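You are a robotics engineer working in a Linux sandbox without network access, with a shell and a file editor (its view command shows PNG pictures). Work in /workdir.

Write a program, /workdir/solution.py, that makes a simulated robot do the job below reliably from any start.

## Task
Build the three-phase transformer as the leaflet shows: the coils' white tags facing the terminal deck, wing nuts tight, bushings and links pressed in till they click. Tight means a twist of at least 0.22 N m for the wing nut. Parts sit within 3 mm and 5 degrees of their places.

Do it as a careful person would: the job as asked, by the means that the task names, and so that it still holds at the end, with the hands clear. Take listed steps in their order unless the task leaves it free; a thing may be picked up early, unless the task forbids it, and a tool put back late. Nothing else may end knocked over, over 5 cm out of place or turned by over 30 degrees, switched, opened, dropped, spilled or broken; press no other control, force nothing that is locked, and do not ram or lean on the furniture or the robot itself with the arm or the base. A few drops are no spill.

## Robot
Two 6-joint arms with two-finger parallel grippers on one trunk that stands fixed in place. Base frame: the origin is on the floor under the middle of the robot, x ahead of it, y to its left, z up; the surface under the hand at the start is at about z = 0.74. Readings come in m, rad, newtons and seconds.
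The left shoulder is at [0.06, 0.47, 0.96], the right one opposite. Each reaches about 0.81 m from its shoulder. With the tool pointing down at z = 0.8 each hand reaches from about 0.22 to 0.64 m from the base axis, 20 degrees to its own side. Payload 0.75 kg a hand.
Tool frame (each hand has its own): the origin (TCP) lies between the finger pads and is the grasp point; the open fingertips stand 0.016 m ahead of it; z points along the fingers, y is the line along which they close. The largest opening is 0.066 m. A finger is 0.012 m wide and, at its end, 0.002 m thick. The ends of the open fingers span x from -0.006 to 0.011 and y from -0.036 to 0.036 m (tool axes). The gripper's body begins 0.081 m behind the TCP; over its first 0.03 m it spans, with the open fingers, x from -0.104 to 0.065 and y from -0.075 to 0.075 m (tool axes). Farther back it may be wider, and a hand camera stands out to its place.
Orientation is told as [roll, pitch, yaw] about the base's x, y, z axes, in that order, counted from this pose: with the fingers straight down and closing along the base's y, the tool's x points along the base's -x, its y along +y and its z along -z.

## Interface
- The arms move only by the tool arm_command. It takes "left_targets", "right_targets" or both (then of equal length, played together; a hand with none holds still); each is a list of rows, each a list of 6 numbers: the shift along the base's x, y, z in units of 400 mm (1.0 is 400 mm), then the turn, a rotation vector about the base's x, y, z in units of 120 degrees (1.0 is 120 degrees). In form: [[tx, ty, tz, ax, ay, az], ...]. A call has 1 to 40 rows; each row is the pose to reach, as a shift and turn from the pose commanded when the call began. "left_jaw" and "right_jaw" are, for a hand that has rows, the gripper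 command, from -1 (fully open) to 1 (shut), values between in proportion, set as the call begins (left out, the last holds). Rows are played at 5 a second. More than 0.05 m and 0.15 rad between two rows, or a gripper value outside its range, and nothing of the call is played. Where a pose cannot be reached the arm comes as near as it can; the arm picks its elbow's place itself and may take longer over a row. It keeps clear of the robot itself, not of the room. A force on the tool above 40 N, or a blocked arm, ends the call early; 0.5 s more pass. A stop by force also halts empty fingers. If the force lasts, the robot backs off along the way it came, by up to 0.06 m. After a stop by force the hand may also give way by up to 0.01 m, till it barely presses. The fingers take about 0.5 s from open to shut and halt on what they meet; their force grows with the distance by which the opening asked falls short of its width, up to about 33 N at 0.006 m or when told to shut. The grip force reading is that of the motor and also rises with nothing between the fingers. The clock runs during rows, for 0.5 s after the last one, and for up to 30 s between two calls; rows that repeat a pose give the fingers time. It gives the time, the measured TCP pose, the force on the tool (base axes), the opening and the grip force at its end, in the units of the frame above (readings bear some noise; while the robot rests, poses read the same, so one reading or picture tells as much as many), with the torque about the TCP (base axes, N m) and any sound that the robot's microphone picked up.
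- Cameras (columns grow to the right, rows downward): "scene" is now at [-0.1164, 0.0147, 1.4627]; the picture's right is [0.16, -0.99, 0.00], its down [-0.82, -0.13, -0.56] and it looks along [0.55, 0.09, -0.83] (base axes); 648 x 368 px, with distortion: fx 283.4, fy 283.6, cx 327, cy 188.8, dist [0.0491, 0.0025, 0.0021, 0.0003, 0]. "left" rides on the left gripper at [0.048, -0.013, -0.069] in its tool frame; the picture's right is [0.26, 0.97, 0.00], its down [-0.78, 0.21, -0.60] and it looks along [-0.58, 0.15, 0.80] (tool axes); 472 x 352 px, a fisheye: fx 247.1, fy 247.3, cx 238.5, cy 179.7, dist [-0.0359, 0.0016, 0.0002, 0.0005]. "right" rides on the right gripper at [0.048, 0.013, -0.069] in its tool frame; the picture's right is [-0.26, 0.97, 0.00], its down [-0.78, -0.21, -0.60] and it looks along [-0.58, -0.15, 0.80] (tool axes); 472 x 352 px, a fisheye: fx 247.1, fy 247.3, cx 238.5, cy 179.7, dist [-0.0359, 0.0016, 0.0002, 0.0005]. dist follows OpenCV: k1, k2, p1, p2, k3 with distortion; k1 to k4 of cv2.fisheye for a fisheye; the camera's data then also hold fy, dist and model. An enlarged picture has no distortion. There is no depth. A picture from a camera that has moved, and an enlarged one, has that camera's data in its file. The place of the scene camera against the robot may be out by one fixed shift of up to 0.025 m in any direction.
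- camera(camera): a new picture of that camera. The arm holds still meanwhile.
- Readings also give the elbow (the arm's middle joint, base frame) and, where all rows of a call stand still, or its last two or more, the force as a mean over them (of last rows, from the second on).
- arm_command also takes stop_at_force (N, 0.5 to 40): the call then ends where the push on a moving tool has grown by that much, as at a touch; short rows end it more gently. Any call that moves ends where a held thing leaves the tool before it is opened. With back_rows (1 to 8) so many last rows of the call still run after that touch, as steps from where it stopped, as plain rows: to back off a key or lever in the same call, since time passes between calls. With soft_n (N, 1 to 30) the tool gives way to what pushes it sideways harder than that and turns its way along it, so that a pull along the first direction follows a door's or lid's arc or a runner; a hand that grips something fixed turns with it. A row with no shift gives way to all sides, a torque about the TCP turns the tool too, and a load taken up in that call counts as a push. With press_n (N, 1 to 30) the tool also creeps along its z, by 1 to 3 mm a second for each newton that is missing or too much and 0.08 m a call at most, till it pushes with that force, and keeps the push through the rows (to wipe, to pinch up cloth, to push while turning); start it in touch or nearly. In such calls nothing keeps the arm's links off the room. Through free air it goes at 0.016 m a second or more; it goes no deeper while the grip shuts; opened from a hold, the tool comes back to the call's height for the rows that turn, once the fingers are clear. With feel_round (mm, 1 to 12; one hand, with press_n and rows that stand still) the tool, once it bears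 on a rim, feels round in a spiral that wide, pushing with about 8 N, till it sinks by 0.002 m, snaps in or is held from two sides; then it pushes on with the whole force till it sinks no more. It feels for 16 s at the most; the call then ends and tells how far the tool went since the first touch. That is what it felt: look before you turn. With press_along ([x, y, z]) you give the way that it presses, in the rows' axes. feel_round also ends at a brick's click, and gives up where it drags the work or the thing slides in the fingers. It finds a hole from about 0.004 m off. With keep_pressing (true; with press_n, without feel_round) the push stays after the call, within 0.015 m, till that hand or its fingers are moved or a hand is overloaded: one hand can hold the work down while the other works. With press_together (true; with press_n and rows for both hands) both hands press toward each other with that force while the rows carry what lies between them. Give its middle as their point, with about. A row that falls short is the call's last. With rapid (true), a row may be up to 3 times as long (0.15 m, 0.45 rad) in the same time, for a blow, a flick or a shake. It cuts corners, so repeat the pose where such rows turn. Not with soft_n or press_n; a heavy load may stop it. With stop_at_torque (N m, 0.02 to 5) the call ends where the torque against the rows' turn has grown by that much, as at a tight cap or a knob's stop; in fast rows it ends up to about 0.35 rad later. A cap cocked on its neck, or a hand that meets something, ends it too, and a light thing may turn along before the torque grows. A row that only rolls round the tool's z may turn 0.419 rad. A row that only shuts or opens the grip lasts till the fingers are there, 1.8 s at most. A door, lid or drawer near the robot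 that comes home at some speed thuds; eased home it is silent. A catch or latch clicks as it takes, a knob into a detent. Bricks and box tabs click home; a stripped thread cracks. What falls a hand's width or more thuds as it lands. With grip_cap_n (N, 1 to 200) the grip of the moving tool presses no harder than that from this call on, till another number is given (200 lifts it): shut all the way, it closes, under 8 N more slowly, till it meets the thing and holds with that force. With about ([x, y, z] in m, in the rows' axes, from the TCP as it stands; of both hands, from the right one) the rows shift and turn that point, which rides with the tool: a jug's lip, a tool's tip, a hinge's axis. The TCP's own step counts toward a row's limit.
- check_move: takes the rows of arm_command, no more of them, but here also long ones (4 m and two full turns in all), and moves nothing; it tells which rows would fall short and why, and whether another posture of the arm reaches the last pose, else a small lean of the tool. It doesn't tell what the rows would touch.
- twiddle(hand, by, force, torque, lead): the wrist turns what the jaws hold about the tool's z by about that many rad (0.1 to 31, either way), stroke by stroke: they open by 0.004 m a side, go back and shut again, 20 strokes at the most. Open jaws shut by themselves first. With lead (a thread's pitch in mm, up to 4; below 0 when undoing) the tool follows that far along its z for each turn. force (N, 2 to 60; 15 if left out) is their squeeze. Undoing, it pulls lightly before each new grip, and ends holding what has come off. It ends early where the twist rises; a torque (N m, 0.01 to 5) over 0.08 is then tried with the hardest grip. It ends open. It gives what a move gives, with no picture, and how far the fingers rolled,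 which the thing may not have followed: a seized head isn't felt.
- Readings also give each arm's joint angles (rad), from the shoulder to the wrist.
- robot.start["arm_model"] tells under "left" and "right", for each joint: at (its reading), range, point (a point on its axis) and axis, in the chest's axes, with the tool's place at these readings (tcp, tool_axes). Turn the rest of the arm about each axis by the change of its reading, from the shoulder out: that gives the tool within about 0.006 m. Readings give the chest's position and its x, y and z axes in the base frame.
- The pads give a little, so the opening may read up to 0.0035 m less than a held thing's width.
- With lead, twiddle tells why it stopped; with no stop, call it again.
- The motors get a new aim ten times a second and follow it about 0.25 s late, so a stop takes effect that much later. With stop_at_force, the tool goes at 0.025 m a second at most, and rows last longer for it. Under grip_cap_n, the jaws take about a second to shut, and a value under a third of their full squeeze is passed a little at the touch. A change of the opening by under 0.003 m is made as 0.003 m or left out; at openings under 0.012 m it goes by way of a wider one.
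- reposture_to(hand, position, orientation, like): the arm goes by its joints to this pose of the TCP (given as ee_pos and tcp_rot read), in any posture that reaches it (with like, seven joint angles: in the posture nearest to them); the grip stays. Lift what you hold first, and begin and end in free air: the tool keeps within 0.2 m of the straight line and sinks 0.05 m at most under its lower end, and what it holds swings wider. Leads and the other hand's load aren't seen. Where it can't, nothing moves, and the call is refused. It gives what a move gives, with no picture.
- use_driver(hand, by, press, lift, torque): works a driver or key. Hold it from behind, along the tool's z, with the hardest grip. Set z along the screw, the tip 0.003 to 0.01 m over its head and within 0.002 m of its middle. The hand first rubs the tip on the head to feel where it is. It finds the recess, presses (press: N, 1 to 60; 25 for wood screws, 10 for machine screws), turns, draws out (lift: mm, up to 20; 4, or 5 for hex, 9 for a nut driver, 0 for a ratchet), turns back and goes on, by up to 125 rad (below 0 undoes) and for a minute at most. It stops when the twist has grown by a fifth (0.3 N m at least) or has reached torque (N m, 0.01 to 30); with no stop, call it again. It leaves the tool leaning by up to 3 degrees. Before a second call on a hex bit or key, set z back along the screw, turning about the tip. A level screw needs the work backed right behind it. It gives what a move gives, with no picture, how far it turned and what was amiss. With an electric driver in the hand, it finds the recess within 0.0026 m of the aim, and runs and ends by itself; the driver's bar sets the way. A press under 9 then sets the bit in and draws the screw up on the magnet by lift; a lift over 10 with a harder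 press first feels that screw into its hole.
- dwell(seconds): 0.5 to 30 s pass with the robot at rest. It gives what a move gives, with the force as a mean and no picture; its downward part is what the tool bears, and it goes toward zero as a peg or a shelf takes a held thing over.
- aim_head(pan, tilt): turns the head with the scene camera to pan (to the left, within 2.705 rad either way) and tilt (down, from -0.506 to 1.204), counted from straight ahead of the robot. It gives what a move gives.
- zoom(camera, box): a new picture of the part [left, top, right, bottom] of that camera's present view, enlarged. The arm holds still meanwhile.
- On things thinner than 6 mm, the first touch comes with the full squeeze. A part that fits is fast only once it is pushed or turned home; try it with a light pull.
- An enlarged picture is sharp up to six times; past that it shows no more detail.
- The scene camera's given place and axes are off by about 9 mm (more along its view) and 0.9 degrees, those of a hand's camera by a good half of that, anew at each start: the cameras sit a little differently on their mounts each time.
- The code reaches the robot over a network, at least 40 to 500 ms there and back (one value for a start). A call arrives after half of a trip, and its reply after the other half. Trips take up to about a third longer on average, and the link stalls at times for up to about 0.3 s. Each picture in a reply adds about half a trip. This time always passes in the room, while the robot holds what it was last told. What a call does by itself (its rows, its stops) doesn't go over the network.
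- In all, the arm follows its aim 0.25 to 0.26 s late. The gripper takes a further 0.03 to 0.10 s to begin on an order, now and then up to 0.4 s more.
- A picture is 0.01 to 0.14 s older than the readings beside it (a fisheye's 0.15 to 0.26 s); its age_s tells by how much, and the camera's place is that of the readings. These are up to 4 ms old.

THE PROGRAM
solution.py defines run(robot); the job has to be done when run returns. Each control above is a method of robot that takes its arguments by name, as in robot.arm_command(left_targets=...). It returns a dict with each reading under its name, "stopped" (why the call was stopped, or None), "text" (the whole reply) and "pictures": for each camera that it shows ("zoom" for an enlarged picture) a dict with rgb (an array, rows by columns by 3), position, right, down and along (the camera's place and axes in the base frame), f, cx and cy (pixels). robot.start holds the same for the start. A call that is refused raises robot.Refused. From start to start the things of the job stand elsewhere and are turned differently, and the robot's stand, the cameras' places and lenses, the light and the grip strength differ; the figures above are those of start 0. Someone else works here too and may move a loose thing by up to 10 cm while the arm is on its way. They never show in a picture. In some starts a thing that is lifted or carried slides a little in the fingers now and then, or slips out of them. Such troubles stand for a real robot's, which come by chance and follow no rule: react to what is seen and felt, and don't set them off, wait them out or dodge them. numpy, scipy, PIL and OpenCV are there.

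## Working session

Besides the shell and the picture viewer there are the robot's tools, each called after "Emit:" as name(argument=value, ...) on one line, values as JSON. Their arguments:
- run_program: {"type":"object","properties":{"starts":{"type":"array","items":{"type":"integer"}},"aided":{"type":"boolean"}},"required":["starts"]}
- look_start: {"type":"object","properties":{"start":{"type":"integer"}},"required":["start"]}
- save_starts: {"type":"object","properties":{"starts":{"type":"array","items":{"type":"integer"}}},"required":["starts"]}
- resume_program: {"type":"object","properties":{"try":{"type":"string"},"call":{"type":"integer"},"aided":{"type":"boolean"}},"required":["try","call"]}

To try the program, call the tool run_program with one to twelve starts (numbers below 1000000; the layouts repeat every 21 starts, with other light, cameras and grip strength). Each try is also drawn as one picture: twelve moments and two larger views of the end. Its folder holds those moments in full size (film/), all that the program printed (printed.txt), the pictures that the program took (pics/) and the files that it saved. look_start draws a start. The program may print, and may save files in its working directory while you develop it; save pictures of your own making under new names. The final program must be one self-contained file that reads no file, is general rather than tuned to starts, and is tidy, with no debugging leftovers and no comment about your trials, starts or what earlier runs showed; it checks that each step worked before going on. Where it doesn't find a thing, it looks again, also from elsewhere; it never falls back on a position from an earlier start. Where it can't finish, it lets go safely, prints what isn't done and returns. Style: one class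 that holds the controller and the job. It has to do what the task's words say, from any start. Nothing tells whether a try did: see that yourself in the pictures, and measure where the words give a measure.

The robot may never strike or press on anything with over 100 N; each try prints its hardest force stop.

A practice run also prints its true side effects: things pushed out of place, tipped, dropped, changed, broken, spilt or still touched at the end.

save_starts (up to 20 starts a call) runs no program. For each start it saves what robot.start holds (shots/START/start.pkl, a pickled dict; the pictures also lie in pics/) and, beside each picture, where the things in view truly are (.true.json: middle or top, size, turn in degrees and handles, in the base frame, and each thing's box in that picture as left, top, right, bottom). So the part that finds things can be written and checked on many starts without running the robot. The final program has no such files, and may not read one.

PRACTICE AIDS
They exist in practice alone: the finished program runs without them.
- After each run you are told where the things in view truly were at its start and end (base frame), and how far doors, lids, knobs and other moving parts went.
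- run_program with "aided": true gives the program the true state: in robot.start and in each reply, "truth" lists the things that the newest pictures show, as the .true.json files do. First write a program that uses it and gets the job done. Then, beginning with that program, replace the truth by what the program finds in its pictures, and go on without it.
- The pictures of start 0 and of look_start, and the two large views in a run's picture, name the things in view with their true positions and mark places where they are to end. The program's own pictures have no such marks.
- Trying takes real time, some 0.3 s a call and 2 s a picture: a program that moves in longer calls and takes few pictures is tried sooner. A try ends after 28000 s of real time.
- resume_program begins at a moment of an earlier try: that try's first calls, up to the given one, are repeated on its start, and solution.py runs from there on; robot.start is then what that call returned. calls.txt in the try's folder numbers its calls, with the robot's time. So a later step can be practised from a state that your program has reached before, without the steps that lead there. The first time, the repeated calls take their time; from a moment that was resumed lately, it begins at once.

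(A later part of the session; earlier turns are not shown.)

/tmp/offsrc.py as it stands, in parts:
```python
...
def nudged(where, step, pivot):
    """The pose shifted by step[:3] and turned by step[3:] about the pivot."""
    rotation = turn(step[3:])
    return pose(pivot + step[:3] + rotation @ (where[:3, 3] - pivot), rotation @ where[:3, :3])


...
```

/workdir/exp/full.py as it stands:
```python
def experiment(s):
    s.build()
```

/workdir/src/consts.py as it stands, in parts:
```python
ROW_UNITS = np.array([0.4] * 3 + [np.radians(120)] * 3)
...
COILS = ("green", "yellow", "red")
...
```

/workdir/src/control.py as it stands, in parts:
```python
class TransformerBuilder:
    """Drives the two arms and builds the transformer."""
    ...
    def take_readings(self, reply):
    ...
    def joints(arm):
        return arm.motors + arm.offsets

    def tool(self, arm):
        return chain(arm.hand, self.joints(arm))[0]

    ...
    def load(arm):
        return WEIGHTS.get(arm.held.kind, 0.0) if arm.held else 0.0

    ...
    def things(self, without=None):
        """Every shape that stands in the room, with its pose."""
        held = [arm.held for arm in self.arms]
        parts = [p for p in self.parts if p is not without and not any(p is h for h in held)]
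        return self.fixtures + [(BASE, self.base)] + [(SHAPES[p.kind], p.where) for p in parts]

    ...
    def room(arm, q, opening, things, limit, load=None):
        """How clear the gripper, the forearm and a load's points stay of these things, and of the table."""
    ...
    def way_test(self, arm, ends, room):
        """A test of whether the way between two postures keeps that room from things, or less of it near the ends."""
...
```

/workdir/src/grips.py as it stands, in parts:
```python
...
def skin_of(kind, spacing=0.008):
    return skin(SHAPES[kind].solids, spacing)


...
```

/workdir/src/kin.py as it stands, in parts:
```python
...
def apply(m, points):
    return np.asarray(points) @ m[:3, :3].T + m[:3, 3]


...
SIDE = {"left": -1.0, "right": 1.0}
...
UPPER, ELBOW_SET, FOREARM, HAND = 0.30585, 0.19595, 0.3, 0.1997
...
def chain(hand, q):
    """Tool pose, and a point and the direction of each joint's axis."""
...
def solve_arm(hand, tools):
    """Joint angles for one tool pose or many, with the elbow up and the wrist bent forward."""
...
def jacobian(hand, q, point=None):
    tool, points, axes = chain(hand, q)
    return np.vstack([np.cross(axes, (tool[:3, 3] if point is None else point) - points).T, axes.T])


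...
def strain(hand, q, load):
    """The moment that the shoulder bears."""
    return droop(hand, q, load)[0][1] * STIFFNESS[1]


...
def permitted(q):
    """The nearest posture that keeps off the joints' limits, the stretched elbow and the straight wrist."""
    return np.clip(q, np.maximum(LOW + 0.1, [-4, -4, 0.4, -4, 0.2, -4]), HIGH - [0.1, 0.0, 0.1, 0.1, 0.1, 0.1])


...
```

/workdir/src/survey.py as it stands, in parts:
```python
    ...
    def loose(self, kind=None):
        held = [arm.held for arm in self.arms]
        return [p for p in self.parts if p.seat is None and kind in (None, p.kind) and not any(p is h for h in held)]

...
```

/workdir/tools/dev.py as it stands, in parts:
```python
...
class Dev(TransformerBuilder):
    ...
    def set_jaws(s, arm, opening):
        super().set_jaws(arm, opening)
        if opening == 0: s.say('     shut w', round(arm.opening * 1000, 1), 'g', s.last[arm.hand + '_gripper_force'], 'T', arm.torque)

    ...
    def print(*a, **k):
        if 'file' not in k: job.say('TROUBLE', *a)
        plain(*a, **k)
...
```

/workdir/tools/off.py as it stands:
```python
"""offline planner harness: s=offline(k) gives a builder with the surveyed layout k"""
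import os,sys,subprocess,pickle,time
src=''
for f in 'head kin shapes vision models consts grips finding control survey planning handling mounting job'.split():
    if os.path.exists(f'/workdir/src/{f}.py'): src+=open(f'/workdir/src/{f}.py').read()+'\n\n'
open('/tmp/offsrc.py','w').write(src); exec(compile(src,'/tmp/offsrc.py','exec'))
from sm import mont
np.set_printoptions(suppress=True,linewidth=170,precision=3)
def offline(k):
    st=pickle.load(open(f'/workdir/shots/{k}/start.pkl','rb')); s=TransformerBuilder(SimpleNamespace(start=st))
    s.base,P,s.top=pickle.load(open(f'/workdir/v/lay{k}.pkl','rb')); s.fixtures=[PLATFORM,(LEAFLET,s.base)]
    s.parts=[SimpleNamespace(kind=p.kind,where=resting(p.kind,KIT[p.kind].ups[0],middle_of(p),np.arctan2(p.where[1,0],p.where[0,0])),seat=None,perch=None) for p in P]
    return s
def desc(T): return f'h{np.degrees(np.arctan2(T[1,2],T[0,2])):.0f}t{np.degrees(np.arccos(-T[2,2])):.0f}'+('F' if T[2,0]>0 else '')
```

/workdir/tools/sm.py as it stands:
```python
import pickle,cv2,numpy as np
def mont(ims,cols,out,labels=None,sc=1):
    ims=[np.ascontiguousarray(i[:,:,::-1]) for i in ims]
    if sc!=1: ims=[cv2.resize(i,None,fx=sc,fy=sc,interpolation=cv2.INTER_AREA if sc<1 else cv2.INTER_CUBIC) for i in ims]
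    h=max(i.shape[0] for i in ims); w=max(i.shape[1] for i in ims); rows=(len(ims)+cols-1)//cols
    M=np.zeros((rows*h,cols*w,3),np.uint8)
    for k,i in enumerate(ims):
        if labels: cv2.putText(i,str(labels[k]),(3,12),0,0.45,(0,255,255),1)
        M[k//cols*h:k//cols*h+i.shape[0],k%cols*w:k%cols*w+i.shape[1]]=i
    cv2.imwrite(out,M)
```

Emit:
run_program(starts=[1,4,5,8], aided=true)

```text
start 1: the program ran to its end; ended at 1663 s after 890 calls; force stops 0; side effects: tr yoke is still touched; picture: runs/022_start1/film.png
truly, at the start (base frame, m): end ring middle [0.534, 0.268, 0.745], turned -31.0 degrees; inner coil middle [0.569, -0.359, 0.772], turned -69.0 degrees; yellow outer coil middle [0.664, 0.177, 0.768], turned -170.0 degrees; end ring middle [0.551, 0.032, 0.745], turned -59.0 degrees; inner coil middle [0.313, 0.018, 0.772], turned 87.0 degrees; green outer coil middle [0.572, 0.16, 0.768], turned 177.0 degrees; end ring middle [0.426, 0.27, 0.745], turned -109.0 degrees; inner coil middle [0.636, 0.009, 0.772], turned 13.0 degrees; red outer coil middle [0.449, 0.015, 0.768], turned -149.0 degrees; top yoke middle [0.578, -0.495, 0.75], turned -128.0 degrees; plug-in bushing middle [0.336, -0.358, 0.753], turned 45.0 degrees; plug-in bushing middle [0.47, -0.37, 0.753], turned 168.0 degrees; plug-in bushing middle [0.352, -0.46, 0.753], turned 69.0 degrees; wing nut middle [0.293, -0.142, 0.748], turned -51.0 degrees; star link middle [0.42, -0.612, 0.747], turned -121.0 degrees; wing nut middle [0.638, -0.331, 0.748], turned -96.0 degrees
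truly, at the end (base frame, m): end ring middle [0.375, 0.144, 0.745], turned -47.0 degrees; inner coil middle [0.571, -0.18, 0.817], turned -68.0 degrees; yellow outer coil middle [0.57, -0.113, 0.813], turned -91.0 degrees; end ring middle [0.57, -0.18, 0.779], turned 30.0 degrees; inner coil middle [0.57, -0.113, 0.817], turned 74.0 degrees; green outer coil middle [0.571, -0.181, 0.813], turned -89.0 degrees; end ring middle [0.57, -0.112, 0.779], turned -97.0 degrees; inner coil middle [0.569, -0.249, 0.806], turned -123.0 degrees; red outer coil middle [0.569, -0.248, 0.802], turned -88.0 degrees; top yoke middle [0.594, -0.495, 0.784], turned -128.0 degrees; plug-in bushing middle [0.336, -0.358, 0.753], turned 45.0 degrees; plug-in bushing middle [0.47, -0.37, 0.753], turned 168.0 degrees; plug-in bushing middle [0.352, -0.46, 0.753], turned 69.0 degrees; wing nut middle [0.293, -0.142, 0.748], turned -51.0 degrees; star link middle [0.42, -0.612, 0.747], turned -121.0 degrees; wing nut middle [0.638, -0.331, 0.748], turned -96.0 degrees
ring: the grip is not sound
inner: the part does not sit right
inner: no part is within reach
inner: no part is within reach
inner: no part is within reach
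red: no way to the seat
red: the part does not sit right
red: no part is within reach
red: no part is within reach
yoke: no way to the seat
Stopped: no way to the free place
Not done: ring, inner, red, yoke, nut, nut, bushing, bushing, bushing, link, link

start 4: the program ran to its end; ended at 764 s after 339 calls; force stops 0; side effects: tr yoke is still touched; picture: runs/022_start4/film.png
truly, at the start (base frame, m): end ring middle [0.44, 0.094, 0.745], turned -150.0 degrees; inner coil middle [0.453, -0.081, 0.772], turned 79.0 degrees; yellow outer coil middle [0.673, 0.218, 0.768], turned -146.0 degrees; end ring middle [0.315, 0.119, 0.745], turned 127.0 degrees; inner coil middle [0.452, 0.333, 0.772], turned -89.0 degrees; green outer coil middle [0.588, 0.452, 0.768], turned -163.0 degrees; end ring middle [0.571, 0.243, 0.745], turned -138.0 degrees; inner coil middle [0.528, 0.146, 0.772], turned -151.0 degrees; red outer coil middle [0.447, -0.003, 0.768], turned 103.0 degrees; top yoke middle [0.694, -0.216, 0.75], turned 100.0 degrees; plug-in bushing middle [0.527, -0.257, 0.753], turned 136.0 degrees; plug-in bushing middle [0.547, -0.499, 0.753], turned 86.0 degrees; plug-in bushing middle [0.475, -0.181, 0.753], turned -65.0 degrees; wing nut middle [0.615, -0.324, 0.748], turned -141.0 degrees; star link middle [0.458, -0.438, 0.747], turned 19.0 degrees; wing nut middle [0.403, -0.307, 0.748], turned 117.0 degrees
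truly, at the end (base frame, m): end ring middle [0.62, -0.098, 0.779], turned 73.0 degrees; inner coil middle [0.62, -0.029, 0.817], turned -20.0 degrees; yellow outer coil middle [0.621, 0.037, 0.813], turned -90.0 degrees; end ring middle [0.62, -0.029, 0.779], turned 28.0 degrees; inner coil middle [0.62, 0.037, 0.817], turned 14.0 degrees; green outer coil middle [0.621, -0.029, 0.813], turned -90.0 degrees; end ring middle [0.62, 0.038, 0.779], turned -93.0 degrees; inner coil middle [0.62, -0.098, 0.817], turned -48.0 degrees; red outer coil middle [0.62, -0.099, 0.813], turned -91.0 degrees; top yoke middle [0.713, -0.211, 0.783], turned 81.0 degrees; plug-in bushing middle [0.527, -0.257, 0.753], turned 136.0 degrees; plug-in bushing middle [0.547, -0.499, 0.753], turned 86.0 degrees; plug-in bushing middle [0.475, -0.181, 0.753], turned -65.0 degrees; wing nut middle [0.615, -0.324, 0.748], turned -141.0 degrees; star link middle [0.458, -0.438, 0.747], turned 19.0 degrees; wing nut middle [0.403, -0.307, 0.748], turned 117.0 degrees
yoke: no way to the free place
Stopped: no way to the free place
Not done: yoke, nut, nut, bushing, bushing, bushing, link, link

start 5: the program ran to its end; ended at 624 s after 289 calls; force stops 0; side effects: tr high1 is still touched; picture: runs/022_start5/film.png
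truly, at the start (base frame, m): end ring middle [0.299, 0.331, 0.745], turned 130.0 degrees; inner coil middle [0.422, 0.01, 0.772], turned 5.0 degrees; yellow outer coil middle [0.71, 0.253, 0.768], turned 18.0 degrees; end ring middle [0.587, 0.267, 0.745], turned -119.0 degrees; inner coil middle [0.576, 0.16, 0.772], turned 54.0 degrees; green outer coil middle [0.462, 0.163, 0.768], turned -140.0 degrees; end ring middle [0.524, 0.457, 0.745], turned -20.0 degrees; inner coil middle [0.693, 0.356, 0.772], turned -63.0 degrees; red outer coil middle [0.354, -0.015, 0.768], turned 84.0 degrees; top yoke middle [0.281, -0.473, 0.75], turned 46.0 degrees; plug-in bushing middle [0.427, -0.09, 0.753], turned 56.0 degrees; plug-in bushing middle [0.412, -0.21, 0.753], turned -149.0 degrees; plug-in bushing middle [0.325, -0.125, 0.753], turned 119.0 degrees; wing nut middle [0.539, -0.415, 0.748], turned -152.0 degrees; star link middle [0.607, -0.278, 0.747], turned -109.0 degrees; wing nut middle [0.509, -0.209, 0.748], turned -34.0 degrees
truly, at the end (base frame, m): end ring middle [0.569, -0.098, 0.779], turned 161.0 degrees; inner coil middle [0.569, -0.03, 0.817], turned -101.0 degrees; yellow outer coil middle [0.71, 0.253, 0.768], turned 18.0 degrees; end ring middle [0.57, 0.038, 0.779], turned 137.0 degrees; inner coil middle [0.57, 0.037, 0.817], turned 113.0 degrees; green outer coil middle [0.57, -0.026, 0.923], turned -88.0 degrees; end ring middle [0.57, -0.03, 0.779], turned -92.0 degrees; inner coil middle [0.57, -0.098, 0.817], turned -49.0 degrees; red outer coil middle [0.354, -0.015, 0.768], turned 84.0 degrees; top yoke middle [0.281, -0.473, 0.75], turned 46.0 degrees; plug-in bushing middle [0.427, -0.09, 0.753], turned 56.0 degrees; plug-in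 bushing middle [0.412, -0.21, 0.753], turned -149.0 degrees; plug-in bushing middle [0.325, -0.125, 0.753], turned 119.0 degrees; wing nut middle [0.539, -0.415, 0.748], turned -152.0 degrees; star link middle [0.607, -0.278, 0.747], turned -109.0 degrees; wing nut middle [0.509, -0.209, 0.748], turned -34.0 degrees
ring: the part is not where it was seen
green: the part does not sit right
green: the hand did not rise
Stopped: no room to put the part down
Not done: green, yellow, red, yoke, nut, nut, bushing, bushing, bushing, link, link

start 8: the program ran to its end; ended at 814 s after 412 calls; force stops 0; side effects: tr yoke is still touched; picture: runs/022_start8/film.png
truly, at the start (base frame, m): end ring middle [0.531, 0.27, 0.745], turned -25.0 degrees; inner coil middle [0.602, 0.36, 0.772], turned -166.0 degrees; yellow outer coil middle [0.393, 0.134, 0.768], turned 34.0 degrees; end ring middle [0.634, 0.166, 0.745], turned -54.0 degrees; inner coil middle [0.342, 0.288, 0.772], turned 168.0 degrees; green outer coil middle [0.739, 0.407, 0.768], turned -174.0 degrees; end ring middle [0.283, 0.378, 0.745], turned 90.0 degrees; inner coil middle [0.384, 0.217, 0.772], turned 30.0 degrees; red outer coil middle [0.637, 0.274, 0.768], turned -115.0 degrees; top yoke middle [0.731, -0.291, 0.75], turned 123.0 degrees; plug-in bushing middle [0.598, -0.333, 0.753], turned 25.0 degrees; plug-in bushing middle [0.382, -0.004, 0.753], turned -149.0 degrees; plug-in bushing middle [0.613, -0.403, 0.753], turned -141.0 degrees; wing nut middle [0.512, -0.159, 0.748], turned -91.0 degrees; star link middle [0.629, -0.055, 0.747], turned 73.0 degrees; wing nut middle [0.456, -0.231, 0.748], turned 122.0 degrees
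truly, at the end (base frame, m): end ring middle [0.571, 0.02, 0.779], turned -100.0 degrees; inner coil middle [0.57, -0.048, 0.817], turned -102.0 degrees; yellow outer coil middle [0.569, 0.088, 0.813], turned -90.0 degrees; end ring middle [0.569, -0.048, 0.779], turned 109.0 degrees; inner coil middle [0.569, 0.088, 0.817], turned -73.0 degrees; green outer coil middle [0.569, 0.021, 0.813], turned -89.0 degrees; end ring middle [0.57, 0.088, 0.779], turned 135.0 degrees; inner coil middle [0.569, 0.02, 0.817], turned -9.0 degrees; red outer coil middle [0.569, -0.048, 0.813], turned -90.0 degrees; top yoke middle [0.747, -0.285, 0.787], turned 153.0 degrees; plug-in bushing middle [0.598, -0.333, 0.753], turned 25.0 degrees; plug-in bushing middle [0.382, -0.004, 0.753], turned -149.0 degrees; plug-in bushing middle [0.613, -0.403, 0.753], turned -141.0 degrees; wing nut middle [0.512, -0.159, 0.748], turned -91.0 degrees; wing nut middle [0.456, -0.231, 0.748], turned 122.0 degrees; star link middle [0.311, -0.305, 0.747], turned -103.0 degrees
inner: the part slipped out of the fingers
inner: the part slipped out of the fingers
yoke: no way to the free place
Stopped: no way to the free place
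Not done: yoke, nut, nut, bushing, bushing, bushing, link, link
```

```bash
cd /workdir
python tools/rep.py 22 | cut -c1-420; for k in 1 4 8; do grep -n -A14 "MOVE yoke" runs/022_start$k/say.txt | cut -c1-150 | tail -7; done
```

```text
022_start1 v v rin ok v 
  <120 v43 TROUBLE ring: the grip is not sound> rin ok v v v v v v v v v v v v v v 
  <382 v128 GAVE UP ring a ring could not be fitted> inn ok inn ok v inn 
  <479 v153 INSPECT inner False 0.38 [0. 0. 0.] [0. 0. 0.] [('TRUE', [570, -248, 806], -121.0, 0)]> 
  <479 v153 TROUBLE inner: the part does not sit right> 
  <487 v161 SURVEY missing ['inner']> 
  <488 v162 INSPECT inner False 0.38 [0. 0. 0.] [0. 0. 0.] [('TRUE', [570, -248, 806], -121.0, 0)]> 
  <496 v170 SURVEY missing ['inner']> 
  <527 v180 SEARCH 10 missing ['inner']> 
  <527 v180 TROUBLE inner: no part is within reach> 
  <538 v188 SURVEY missing ['inner']> 
  <539 v189 INSPECT inner False 0.38 [0. 0. 0.] [0. 0. 0.] [('TRUE', [570, -248, 806], -121.0, 0)]> 
  <547 v197 SURVEY missing ['inner']> 
  <578 v207 SEARCH 10 missing ['inner']> 
  <578 v207 TROUBLE inner: no part is within reach> 
  <589 v215 SURVEY missing ['inner']> 
  <590 v216 INSPECT inner False 0.38 [0. 0. 0.] [0. 0. 0.] [('TRUE', [570, -248, 806], -121.0, 0)]> 
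  <598 v224 SURVEY missing ['inner']> 
  <629 v234 SEARCH 10 missing ['inner']> 
  <629 v234 TROUBLE inner: no part is within reach> 
  <640 v242 SURVEY missing ['inner']> 
  <641 v243 INSPECT inner False 0.38 [0. 0. 0.] [0. 0. 0.] [('TRUE', [570, -248, 806], -121.0, 0)]> 
  <641 v243 GAVE UP inner dev: enough tries> v gre ok v yel ok red [729:the arm was blocked; ] 
  <729 v270 TROUBLE red: no way to the seat> 
  <746 v280 SURVEY missing ['inner']> red 
  <769 v287 INSPECT red False 0.35 [0. 0. 0.] [0. 0. 0.] [('TRUE', [569, -248, 802], -88.0, 0)]> 
  <769 v287 TROUBLE red: the part does not sit right> 
  <777 v295 SURVEY missing ['red', 'inner']> 
  <778 v296 INSPECT red False 0.35 [0. 0. 0.] [0. 0. 0.] [('TRUE', [569, -248, 802], -88.0, 0)]> 
  <786 v304 SURVEY missing ['red', 'inner']> 
  <817 v314 SEARCH 10 missing ['red', 'inner']> 
  <817 v314 TROUBLE red: no part is within reach> 
  <828 v322 SURVEY missing ['red', 'inner']> 
  <829 v323 INSPECT red False 0.36 [0. 0. 0.] [0. 0. 0.] [('TRUE', [569, -248, 802], -88.0, 0)]> 
  <837 v331 SURVEY missing ['red', 'inner']> 
  <868 v341 SEARCH 10 missing ['red', 'inner']> 
  <868 v341 TROUBLE red: no part is within reach> 
  <879 v349 SURVEY missing ['red', 'inner']> 
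  <880 v350 INSPECT red False 0.36 [0. 0. 0.] [0. 0. 0.] [('TRUE', [569, -248, 802], -88.0, 0)]> 
  <880 v350 GAVE UP red dev: enough tries> yok 
  <890 v354 TROUBLE yoke: no way to the seat> 
  <890 v354 GAVE UP yoke no way to the free place> 
  <890 v354 TROUBLE Stopped: no way to the free place> 
  <890 v354 TROUBLE Not done: ring, inner, red, yoke, nut, nut, bushing, bushing, bushing, link, link> | 1662s real 1689
022_start4 rin ok rin ok v rin ok inn ok inn ok v inn ok gre ok yel ok v red ok Ryok 
  <339 v105 TROUBLE yoke: no way to the free place> 
  <339 v105 GAVE UP yoke no way to the free place> 
  <339 v105 TROUBLE Stopped: no way to the free place> 
  <339 v105 TROUBLE Not done: yoke, nut, nut, bushing, bushing, bushing, link, link> | 763s real 820
022_start5 v 
  <62 v26 TROUBLE ring: the part is not where it was seen> v rin ok rin ok v rin ok inn ok inn ok inn ok gre 
  <270 v91 INSPECT green False 0.75 [ 0.3 -0.5 -0.1] [0.1 0.2 3.2] [('TRUE', [569, -30, 813], -87.0, 0)]> 
  <270 v91 TROUBLE green: the part does not sit right> 
  <279 v100 INSPECT green False 0.75 [ 0.3 -0.5 -0.2] [0.1 0.3 3.1] [('TRUE', [569, -30, 813], -87.0, 0)]> gre 
  <289 v103 TROUBLE green: the hand did not rise> 
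  <289 v103 GAVE UP green no room to put the part down> 
  <289 v103 TROUBLE Stopped: no room to put the part down> 
  <289 v103 TROUBLE Not done: green, yellow, red, yoke, nut, nut, bushing, bushing, bushing, link, link> | 624s real 675
022_start8 
  <58 v25 SURVEY missing ['link']> 
  <91 v35 SEARCH 10 missing ['link']> rin ok rin ok v v rin ok inn [201:the held thing left the tool; ] 
  <201 v67 TROUBLE inner: the part slipped out of the fingers> 
  <212 v75 SURVEY missing ['link']> inn [222:the held thing left the tool; ] 
  <222 v78 TROUBLE inner: the part slipped out of the fingers> 
  <233 v86 SURVEY missing ['link']> inn ok inn ok inn ok v gre ok yel ok red ok Ryok Ryok 
  <412 v138 TROUBLE yoke: no way to the free place> 
  <412 v138 GAVE UP yoke no way to the free place> 
  <412 v138 TROUBLE Stopped: no way to the free place> 
  <412 v138 TROUBLE Not done: yoke, nut, nut, bushing, bushing, bushing, link, link> | 814s real 872
481-[890 v354 1662s]    ease False [0. 0. 0. 0. 0. 0.] strength 8.0
482-[890 v354 1662s]   travel failed
483-[890 v354 1662s] TROUBLE yoke: no way to the seat
484-[890 v354 1662s]    ease False [0. 0. 0. 0. 0. 0.] strength 8.0
485-[890 v354 1662s]   travel failed
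486-[890 v354 1662s] GAVE UP yoke no way to the free place
487-[890 v354 1662s] TROUBLE Stopped: no way to the free place
227-[339 v105 763s]    ease False [0. 0. 0. 0. 0. 0.] strength 9.2
228-[339 v105 763s]   travel failed
229-[339 v105 763s] TROUBLE yoke: no way to the free place
230-[339 v105 763s]    ease False [0. 0. 0. 0. 0. 0.] strength 9.2
231-[339 v105 763s]   travel failed
232-[339 v105 763s] GAVE UP yoke no way to the free place
233-[339 v105 763s] TROUBLE Stopped: no way to the free place
250-[412 v138 814s]    ease False [0. 0. 0. 0. 0. 0.] strength 9.2
251-[412 v138 814s]   travel failed
252-[412 v138 814s] TROUBLE yoke: no way to the free place
253-[412 v138 814s]    ease False [0. 0. 0. 0. 0. 0.] strength 9.2
254-[412 v138 814s]   travel failed
255-[412 v138 814s] GAVE UP yoke no way to the free place
256-[412 v138 814s] TROUBLE Stopped: no way to the free place
```

```bash
cd /workdir/tools && cat >> off.py <<'E'
def at(run,call):
    """state of a run at a call (from the last checkpoint, log and views)"""
    import glob; d=f'/workdir/runs/{run}/'; n=max(k for k in (int(f.split('_')[-1][:-4]) for f in glob.glob(d+'ckpt_*')) if k<=call)
    s=TransformerBuilder.__new__(TransformerBuilder); vars(s).update(pickle.load(open(d+f'ckpt_{n}.pkl','rb')))
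    if n<call:
        L=pickle.load(open(d+'log.pkl','rb')); V=[v for v in pickle.load(open(d+'views.pkl','rb')) if v['n']<=call][-1]
        s.take_readings([e['reply'] for e in L[:call] if 'left_ee_pos' in e['reply']][-1])
        for a,h in zip(s.arms,V['held']):
            if h: a.held=min(s.loose(h[0]),key=lambda p:np.linalg.norm(p.where[:3,3]-s.tool(a)[:3,3])); a.grip=h[1]
    return s
E
cat > _a.py <<'E'
from off import *
for run,call in (('022_start4',339),('022_start8',412),('022_start1',890)):
    s=at(run,call); a=s.arms[1]; q=s.joints(a); print(run,q,desc(s.tool(a)),s.tool(a)[:3,3],'strain',strain('right',q,6.3),a.strength)
    free=s.way_test(a,[q],0.012); print(s.room(a,q,a.opening,s.things(),0.05,apply(a.grip,skin_of('yoke'))))
    sw=s.random.uniform((-0.4, 0, -0.35, -0.9, 0.2, -0.4), (0.4, 0, 0, 0.9, 1.8, 0.4), (100, 6)); R=[]
    for w in sw:
        high,near=permitted(q+w*[0,0,1,0,0,0]),permitted(q+w); R.append((strain('right',near,6.3),free(q,high),free(high,near),chain('right',near)[0][2,3]))
    R=np.array(R); print(np.sort(R[:,0])[[0,5,20,50]],R[:,1:3].mean(0), R[np.argsort(R[:,0])[:4]])
E
python _a.py; cd ..; grep "MOVE ring" runs/022_start1/say.txt | cut -c1-140 | head -12; sed -n '/^\[11[0-9] /p;/^\[120 /p' runs/022_start1/say.txt | cut -c1-140 | head -14; grep -B3 -A3 "^\[729" runs/022_start1/say.txt | cut -c1-140 | head -12
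```

```text
022_start4 [0.287 1.156 0.603 0.383 0.897 1.777] h48t34F [ 0.704 -0.219  0.805] strain 11.67464362078746 9.2
(np.float64(0.02666227563555476), np.float64(0.03571440994782782))
[ 9.807  9.906 10.101 10.253] [1.   0.34] [[9.807 1.    0.    0.821]
 [9.819 1.    0.    0.826]
 [9.84  1.    0.    0.839]
 [9.891 1.    0.    0.848]]
022_start8 [ 0.363  1.195  0.59  -0.521  0.806 -1.98 ] h-13t41F [ 0.743 -0.288  0.8  ] strain 11.82851174965501 9.2
(np.float64(0.009292293247420593), np.float64(0.02942532674341347))
[ 9.848  9.959 10.134 10.738] [0.03 0.09] [[9.848 0.    0.    0.813]
 [9.856 0.    0.    0.811]
 [9.885 0.    0.    0.813]
 [9.909 0.    0.    0.824]]
022_start1 [ 0.009  0.944  0.968 -0.197  1.399  2.311] h-130t15 [ 0.588 -0.504  0.794] strain 9.955903416132697 8.046415708906322
(np.float64(0.048264217316651106), np.float64(0.029473383930926578))
[8.961 9.045 9.219 9.402] [1.  0.9] [[8.961 1.    1.    0.859]
 [8.986 1.    1.    0.86 ]
 [9.019 1.    1.    0.864]
 [9.028 1.    1.    0.864]]
[59 v25 119s] MOVE ring left relay 6.5 [435. 266. 744.] h154t6F h135t5F [380. 140. 740.] w56 a0
[75 v30 178s] MOVE ring left relay 5.4 [555.  25. 745.] h-75t35 h0t35 [360. -80. 740.] w56 a0
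[91 v35 206s] MOVE ring right seat d0 L0 2.7 [361. -80. 746.] h60t15 h74t15 [ 570. -188.  774.] w56 a0
[113 v41 258s] MOVE ring left relay 6.0 [380. 142. 744.] h133t15F h135t15F [380. 140. 740.] w56 a0
[131 v51 284s] MOVE ring right seat d15 L0 3.4 [327. 136. 745.] h59t25 h74t25 [ 571. -120.  789.] w56 a0
[156 v58 338s] MOVE ring left relay 5.1 [543. 262. 745.] h155t5F h135t5F [380. 140. 740.] w56 a0
[172 v63 366s] MOVE ring left relay 5.1 [379. 142. 744.] h130t5F h135t5F [380. 140. 740.] w56 a0
[188 v68 386s] MOVE ring left relay 5.1 [381. 140. 744.] h129t5F h135t5F [380. 140. 740.] w56 a0
[204 v73 406s] MOVE ring left relay 5.1 [381. 139. 744.] h130t5F h135t5F [380. 140. 740.] w56 a0
[220 v78 427s] MOVE ring left relay 5.1 [381. 141. 744.] h131t5F h135t5F [380. 140. 740.] w56 a0
[237 v83 449s] MOVE ring left relay 5.1 [381. 140. 744.] h131t5F h135t5F [380. 140. 740.] w56 a0
[254 v88 470s] MOVE ring left relay 5.1 [380. 140. 744.] h130t5F h135t5F [380. 140. 740.] w56 a0
[111 v40 252s]      glide True err [0.5 1.5 2.4] [-4. -3.  3.] F [ 5.  3. -2.] w 65.5
[113 v41 258s] INSPECT ring True 0.85 [0.2 0.4 0.5] [-0.2  0.3 -0. ] [('TRUE', [570, -180, 779], 30.0, 0)]
[113 v41 258s] MOVE ring left relay 6.0 [380. 142. 744.] h133t15F h135t15F [380. 140. 740.] w56 a0
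[116 v42 267s]    part ring 0.61/104 [-0.1  0.1 -0. ] [-0.2  0.2 -0. ]
[117 v42 270s]      glide True err [ 1.2 -1.   1.7] [-1. -6. -2.] F [ 0. -0.  1.] w 66.0
[118 v43 270s]    part ring 0.03/104 [-0.9  1.5  0. ] [-0. -0. -0.]
[119 v43 272s]      glide True err [-0.5  0.2 -0.3] [-0.  1. -3.] F [ 0. -1.  2.] w 66.0
[120 v43 273s]      shut w 0.0 g 26.0 T [0.05 0.04 0.02]
[120 v43 273s] TROUBLE ring: the grip is not sound
[726 v269 1337s]      shut w 57.1 g 33.5 T [ 0.03 -0.05 -0.05]
[727 v269 1339s]      glide True err [ 1.8  0.6 -1.4] [ 4. -5. -9.] F [ 1.  1. -6.] w 57.1
[728 v270 1339s]    load True 0.69 4 [-0.9 -0.5 -0.4] [-0.2  0.5 -0.6]
[729 v270 1341s]    robot: arm_command ['stopped in row 5 (right hand): the arm was blocked; the commanded pose is now the measured one'] st
[729 v270 1341s]   travel failed
[729 v270 1341s] TROUBLE red: no way to the seat
[730 v270 1345s]    ease True [-0.06 -0.   -0.03  0.02  1.01 -0.06] strength 8.0
[732 v271 1348s]    load True 0.68 4 [-0.  0.  0.] [-0.  -0.1 -0.1]
[733 v271 1350s]      glide True err [ 1.5 -2.1 -0.5] [-5.  1.  1.] F [-0.  1. -1.] w 57.1
```

```bash
cd /workdir/tools && cat > wt.py <<'E'
from off import *
import collections,glob
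D=collections.defaultdict(list)
for d in sorted(glob.glob('/workdir/runs/022*')):
    L=pickle.load(open(d+'/log.pkl','rb')); V=pickle.load(open(d+'/views.pkl','rb')); prev=None
    held={v['n']:v['held'] for v in V}
    for e in L:
        r=e['reply']
        if e['name']!='arm_command': continue
        for i,h in enumerate(SIDE):
            if h+'_targets' in e['args'] and prev is not None and e['n']+1 in held:
                q=e['motors'][i]; J=jacobian(h,q); tau=J.T@np.r_[r[h+'_ft_force'],r[h+'_torque']]
                k=held[e['n']+1][i]; k=k[0] if k else 'none'; k='coil' if k in COILS else k
                D[k].append((tau,-J[2],np.sign(q-prev[i])*(np.abs(q-prev[i])>0.01)))
        prev=e['motors']
for k,R in D.items():
    out=[]
    for j in (1,2,4):
        A=np.array([[r[1][j],r[2][j]] for r in R if r[2][j]]); b=np.array([r[0][j] for r in R if r[2][j]]); x=np.linalg.lstsq(A,b,rcond=None)[0]; out.append((x.round(2),len(b),int((A[:,1]>0).sum())))
    print(k,out)
L=pickle.load(open('/workdir/runs/022_start1/log.pkl','rb'))
for n in (726,727,729): e=L[n-1]; print(n,e['motors'][1],strain('right',e['motors'][1],0),len(e['args']['right_targets']),(np.array(e['args']['right_targets'])[:5,:3]*400).round().tolist(),e['reply']['right_ft_force'])
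E
python wt.py | cut -c1-250
```

```text
none [(array([ 0.48, -0.14]), 321, 175), (array([ 0.3 , -0.98]), 322, 152), (array([ 2.9 , -0.18]), 323, 135)]
ring [(array([ 0.41, -0.62]), 54, 15), (array([-0.12, -0.56]), 32, 18), (array([ 0.67, -0.14]), 63, 51)]
inner [(array([ 2.18, -0.82]), 33, 15), (array([ 2.  , -0.48]), 28, 13), (array([ 4.89, -0.04]), 35, 20)]
coil [(array([ 3.08, -0.7 ]), 32, 11), (array([ 2.06, -0.54]), 39, 18), (array([3.28, 0.07]), 41, 20)]
yoke [(array([1.95, 2.82]), 1, 1), (array([-4.41, -4.93]), 3, 0), (array([-1.22,  1.58]), 3, 3)]
726 [0.888 0.971 0.895 0.024 0.989 0.108] 6.890864817132091 2 [[0.0, 0.0, 0.0], [0.0, 0.0, 0.0]] [-3.1, -3.2, 0.6]
727 [0.888 0.929 0.862 0.021 1.058 0.118] 6.822403191582747 6 [[6.0, 6.0, 36.0], [6.0, 5.0, 43.0], [5.0, 5.0, 50.0], [5.0, 5.0, 57.0], [5.0, 4.0, 64.0]] [0.8, 1.0, -5.7]
729 [0.885 0.909 0.866 0.024 1.059 0.112] 6.781042372240286 22 [[2.0, 1.0, 25.0], [3.0, 3.0, 51.0], [4.0, 4.0, 77.0], [4.0, 4.0, 102.0], [4.0, 3.0, 128.0]] [-4.9, -6.0, -2.9]
```

```bash
cd /workdir/tools && cat > cap.py <<'E'
from off import *
import glob
W=dict(yoke=6.3,inner=2.0,green=2.7,yellow=2.7,red=2.7,ring=0.3)
def M(h,q,load):
    t,p,ax=chain(h,q); u=np.cross(ax[1],Z)
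    return 1.61*np.sin(q[1]+.1)+5.1*np.sin(q[1]+ELBOW_SET)+4.18*np.sin(q[1]+q[2])+t[:3,2]@u+load*(t[:3,3]-p[0])@u
for d in sorted(sum((glob.glob(f'/workdir/runs/{r}*') for r in sys.argv[1:]),[])):
    L=pickle.load(open(d+'/log.pkl','rb')); V=pickle.load(open(d+'/views.pkl','rb')); prev=None; R={h:[] for h in SIDE}
    for e in L:
        r=e['reply']
        if e['name']!='arm_command': continue
        for i,h in enumerate(SIDE):
            if h+'_targets' in e['args'] and prev is not None:
                vs=[v for v in V if v['n']<e['n']]; nx=[v for v in V if v['n']>e['n']]
                k=None
                for v in vs[-1:]+nx[:1]:
                    if v['held'][i] and r[h+'_gripper_force']>20: k=v['held'][i][0]
                q0,q=prev[0][i],e['motors'][i]; rows=np.array(e['args'][h+'_targets'])*ROW_UNITS
                T=chain(h,q0)[0]; qs=solve_arm(h,np.array([nudged(T,w,T[:3,3]) for w in rows])); want=qs[:,1].min()-q0[1]
                if want<-0.04: R[h].append((round(M(h,q0,W.get(k,0)),1),e['n'],k and k[:3],round(want,2),round(q[1]-q0[1],2),len(rows),round(r['time']-prev[1],1),'STOP' if r['stopped'] else ''))
        prev=e['motors'],r['time']
    for h in SIDE: print(d[-10:],h[0],' '.join(str(x).replace(' ','').replace("'",'').replace('np.float64','') for x in sorted(R[h],reverse=True)[:6]))
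E
python cap.py 022 012 011 | cut -c1-330
```

```text
011_start5 l ((12.3),171,yel,(-0.1),(-0.05),6,2.0,) ((12.2),173,yel,(-0.34),(-0.23),24,6.2,) ((11.2),101,inn,(-0.09),(-0.05),6,2.0,) ((11.1),103,inn,(-0.22),(-0.07),36,8.7,) ((10.8),148,None,(-0.19),(-0.16),7,2.2,) ((10.5),138,gre,(-0.11),(-0.07),6,2.0,)
011_start5 r ((11.5),117,inn,(-0.09),(-0.05),6,2.0,) ((11.4),119,inn,(-0.39),(-0.28),20,5.5,) ((11.3),67,inn,(-0.04),(-0.0),2,2.4,) ((10.6),24,rin,(-0.1),(-0.07),6,2.0,) ((10.5),26,rin,(-0.31),(-0.18),20,5.4,) ((10.4),61,inn,(-0.1),(-0.07),6,2.0,)
012_start0 l ((10.1),29,None,(-0.41),(-0.4),10,3.2,) ((10.1),23,None,(-0.39),(-0.37),7,2.6,) ((9.9),17,None,(-0.36),(-0.34),12,3.6,) ((7.9),31,None,(-1.1),(-1.09),34,8.1,)
012_start0 r ((14.1),73,yok,(-0.04),(-0.0),2,1.1,) ((14.0),77,yok,(-0.05),(-0.0),3,1.3,) ((11.1),66,yok,(-0.11),(-0.07),6,2.0,) ((11.0),68,yok,(-0.05),(0.09),25,6.2,) ((10.2),43,None,(-0.8),(-0.69),19,5.2,) ((10.1),87,None,(-0.14),(-0.11),7,2.1,)
012_start1 l ((10.8),20,None,(-0.09),(-0.06),12,3.8,) ((10.5),22,None,(-0.14),(-0.14),8,3.0,) ((10.4),30,None,(-0.34),(-0.32),6,2.7,) ((10.1),24,None,(-0.22),(-0.21),7,2.8,) ((9.3),32,None,(-1.24),(-1.23),30,7.4,)
012_start1 r ((12.1),67,yok,(-0.1),(-0.05),6,2.0,) ((9.9),79,None,(-0.09),(-0.05),7,2.2,) ((9.9),40,None,(-0.82),(-0.81),13,4.2,) ((9.8),82,None,(-0.24),(-0.19),37,8.3,) ((9.5),44,None,(-0.13),(0.01),18,5.2,) ((9.0),110,None,(-0.11),(-0.07),7,2.2,)
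012_start5 l ((10.1),23,None,(-0.17),(-0.09),18,5.1,) ((10.0),25,None,(-0.37),(-0.4),10,3.5,) ((9.4),29,None,(-0.4),(-0.4),16,4.7,) ((9.1),17,None,(-0.13),(-0.1),15,4.5,) ((6.9),31,None,(-0.93),(-0.92),37,9.0,)
012_start5 r ((14.8),88,yok,(-0.04),(-0.0),5,2.9,) ((14.8),85,yok,(-0.06),(0.0),2,1.2,) ((14.7),91,yok,(-0.06),(-0.0),11,3.1,) ((14.7),90,yok,(-0.06),(-0.0),9,1.1,STOP) ((10.5),94,None,(-0.11),(-0.11),7,2.2,) ((10.1),97,None,(-0.17),(-0.1),18,4.5,)
022_start1 l ((12.6),440,inn,(-0.12),(-0.06),6,2.0,) ((12.5),442,inn,(-0.38),(-0.31),40,9.8,) ((12.4),691,yel,(-0.12),(0.02),27,6.9,) ((12.4),689,yel,(-0.11),(-0.05),6,2.0,) ((11.7),651,gre,(-0.3),(-0.2),21,5.6,) ((11.7),649,gre,(-0.09),(-0.05),6,2.1,)
022_start1 r ((12.1),727,red,(-0.09),(-0.04),6,2.0,) ((12.0),729,red,(-0.4),(-0.02),22,2.5,STOP) ((11.5),713,yel,(-0.04),(-0.0),2,2.2,) ((11.4),666,gre,(-0.09),(-0.05),6,2.0,) ((11.3),668,gre,(-0.43),(-0.22),40,9.8,) ((11.1),675,gre,(-0.04),(-0.0),2,1.2,)
022_start4 l ((12.3),285,yel,(-0.04),(-0.0),2,2.6,) ((12.3),279,yel,(-0.34),(-0.26),40,9.8,) ((12.3),277,yel,(-0.12),(-0.07),6,2.1,) ((12.1),280,yel,(-0.1),(0.0),18,4.5,) ((12.0),192,inn,(-0.04),(-0.01),2,2.6,) ((11.3),266,None,(-0.23),(-0.2),7,2.4,)
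022_start4 r ((12.1),320,red,(-0.05),(-0.01),7,3.0,) ((12.1),157,inn,(-0.05),(-0.01),3,1.4,) ((12.0),302,red,(-0.48),(-0.5),9,3.4,) ((12.0),300,red,(-0.09),(-0.05),6,2.1,) ((11.0),140,rin,(-0.05),(-0.01),2,2.5,) ((11.0),137,rin,(-0.04),(0.01),8,3.1,)
022_start5 l ((12.7),240,inn,(-0.06),(-0.02),2,2.2,) ((12.6),242,inn,(-0.04),(-0.0),2,1.3,) ((12.5),261,gre,(-0.05),(0.0),3,2.3,) ((11.5),214,inn,(-0.44),(-0.28),16,4.6,) ((11.5),212,inn,(-0.1),(-0.04),6,2.1,) ((11.4),235,inn,(-0.11),(0.02),33,8.1,)
022_start5 r ((12.5),287,gre,(-0.11),(-0.0),12,3.2,) ((11.7),193,inn,(-0.05),(-0.01),2,2.3,) ((11.3),188,inn,(-0.28),(-0.18),40,9.9,) ((11.3),186,inn,(-0.07),(-0.05),6,2.0,) ((10.6),112,None,(-0.18),(-0.13),7,2.3,) ((10.4),201,None,(-0.17),(-0.14),7,2.3,)
022_start8 l ((12.5),311,gre,(-0.1),(-0.0),6,1.8,) ((11.8),363,yel,(-0.05),(-0.01),7,2.2,) ((11.5),382,red,(-0.1),(-0.06),6,1.7,) ((11.4),384,red,(-0.19),(-0.0),26,6.3,) ((11.3),271,inn,(-0.04),(0.0),8,2.4,) ((10.9),395,None,(-0.22),(-0.19),7,2.0,)
022_start8 r ((10.7),404,None,(-0.09),(-0.06),5,1.6,) ((10.6),62,None,(-1.5),(-1.49),32,8.5,) ((10.5),191,None,(-0.18),(-0.14),7,2.0,) ((10.3),71,None,(-0.31),(-0.28),11,4.3,) ((10.3),43,None,(-0.69),(-0.68),11,3.1,) ((10.2),77,None,(-0.69),(-0.67),13,4.5,)
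```

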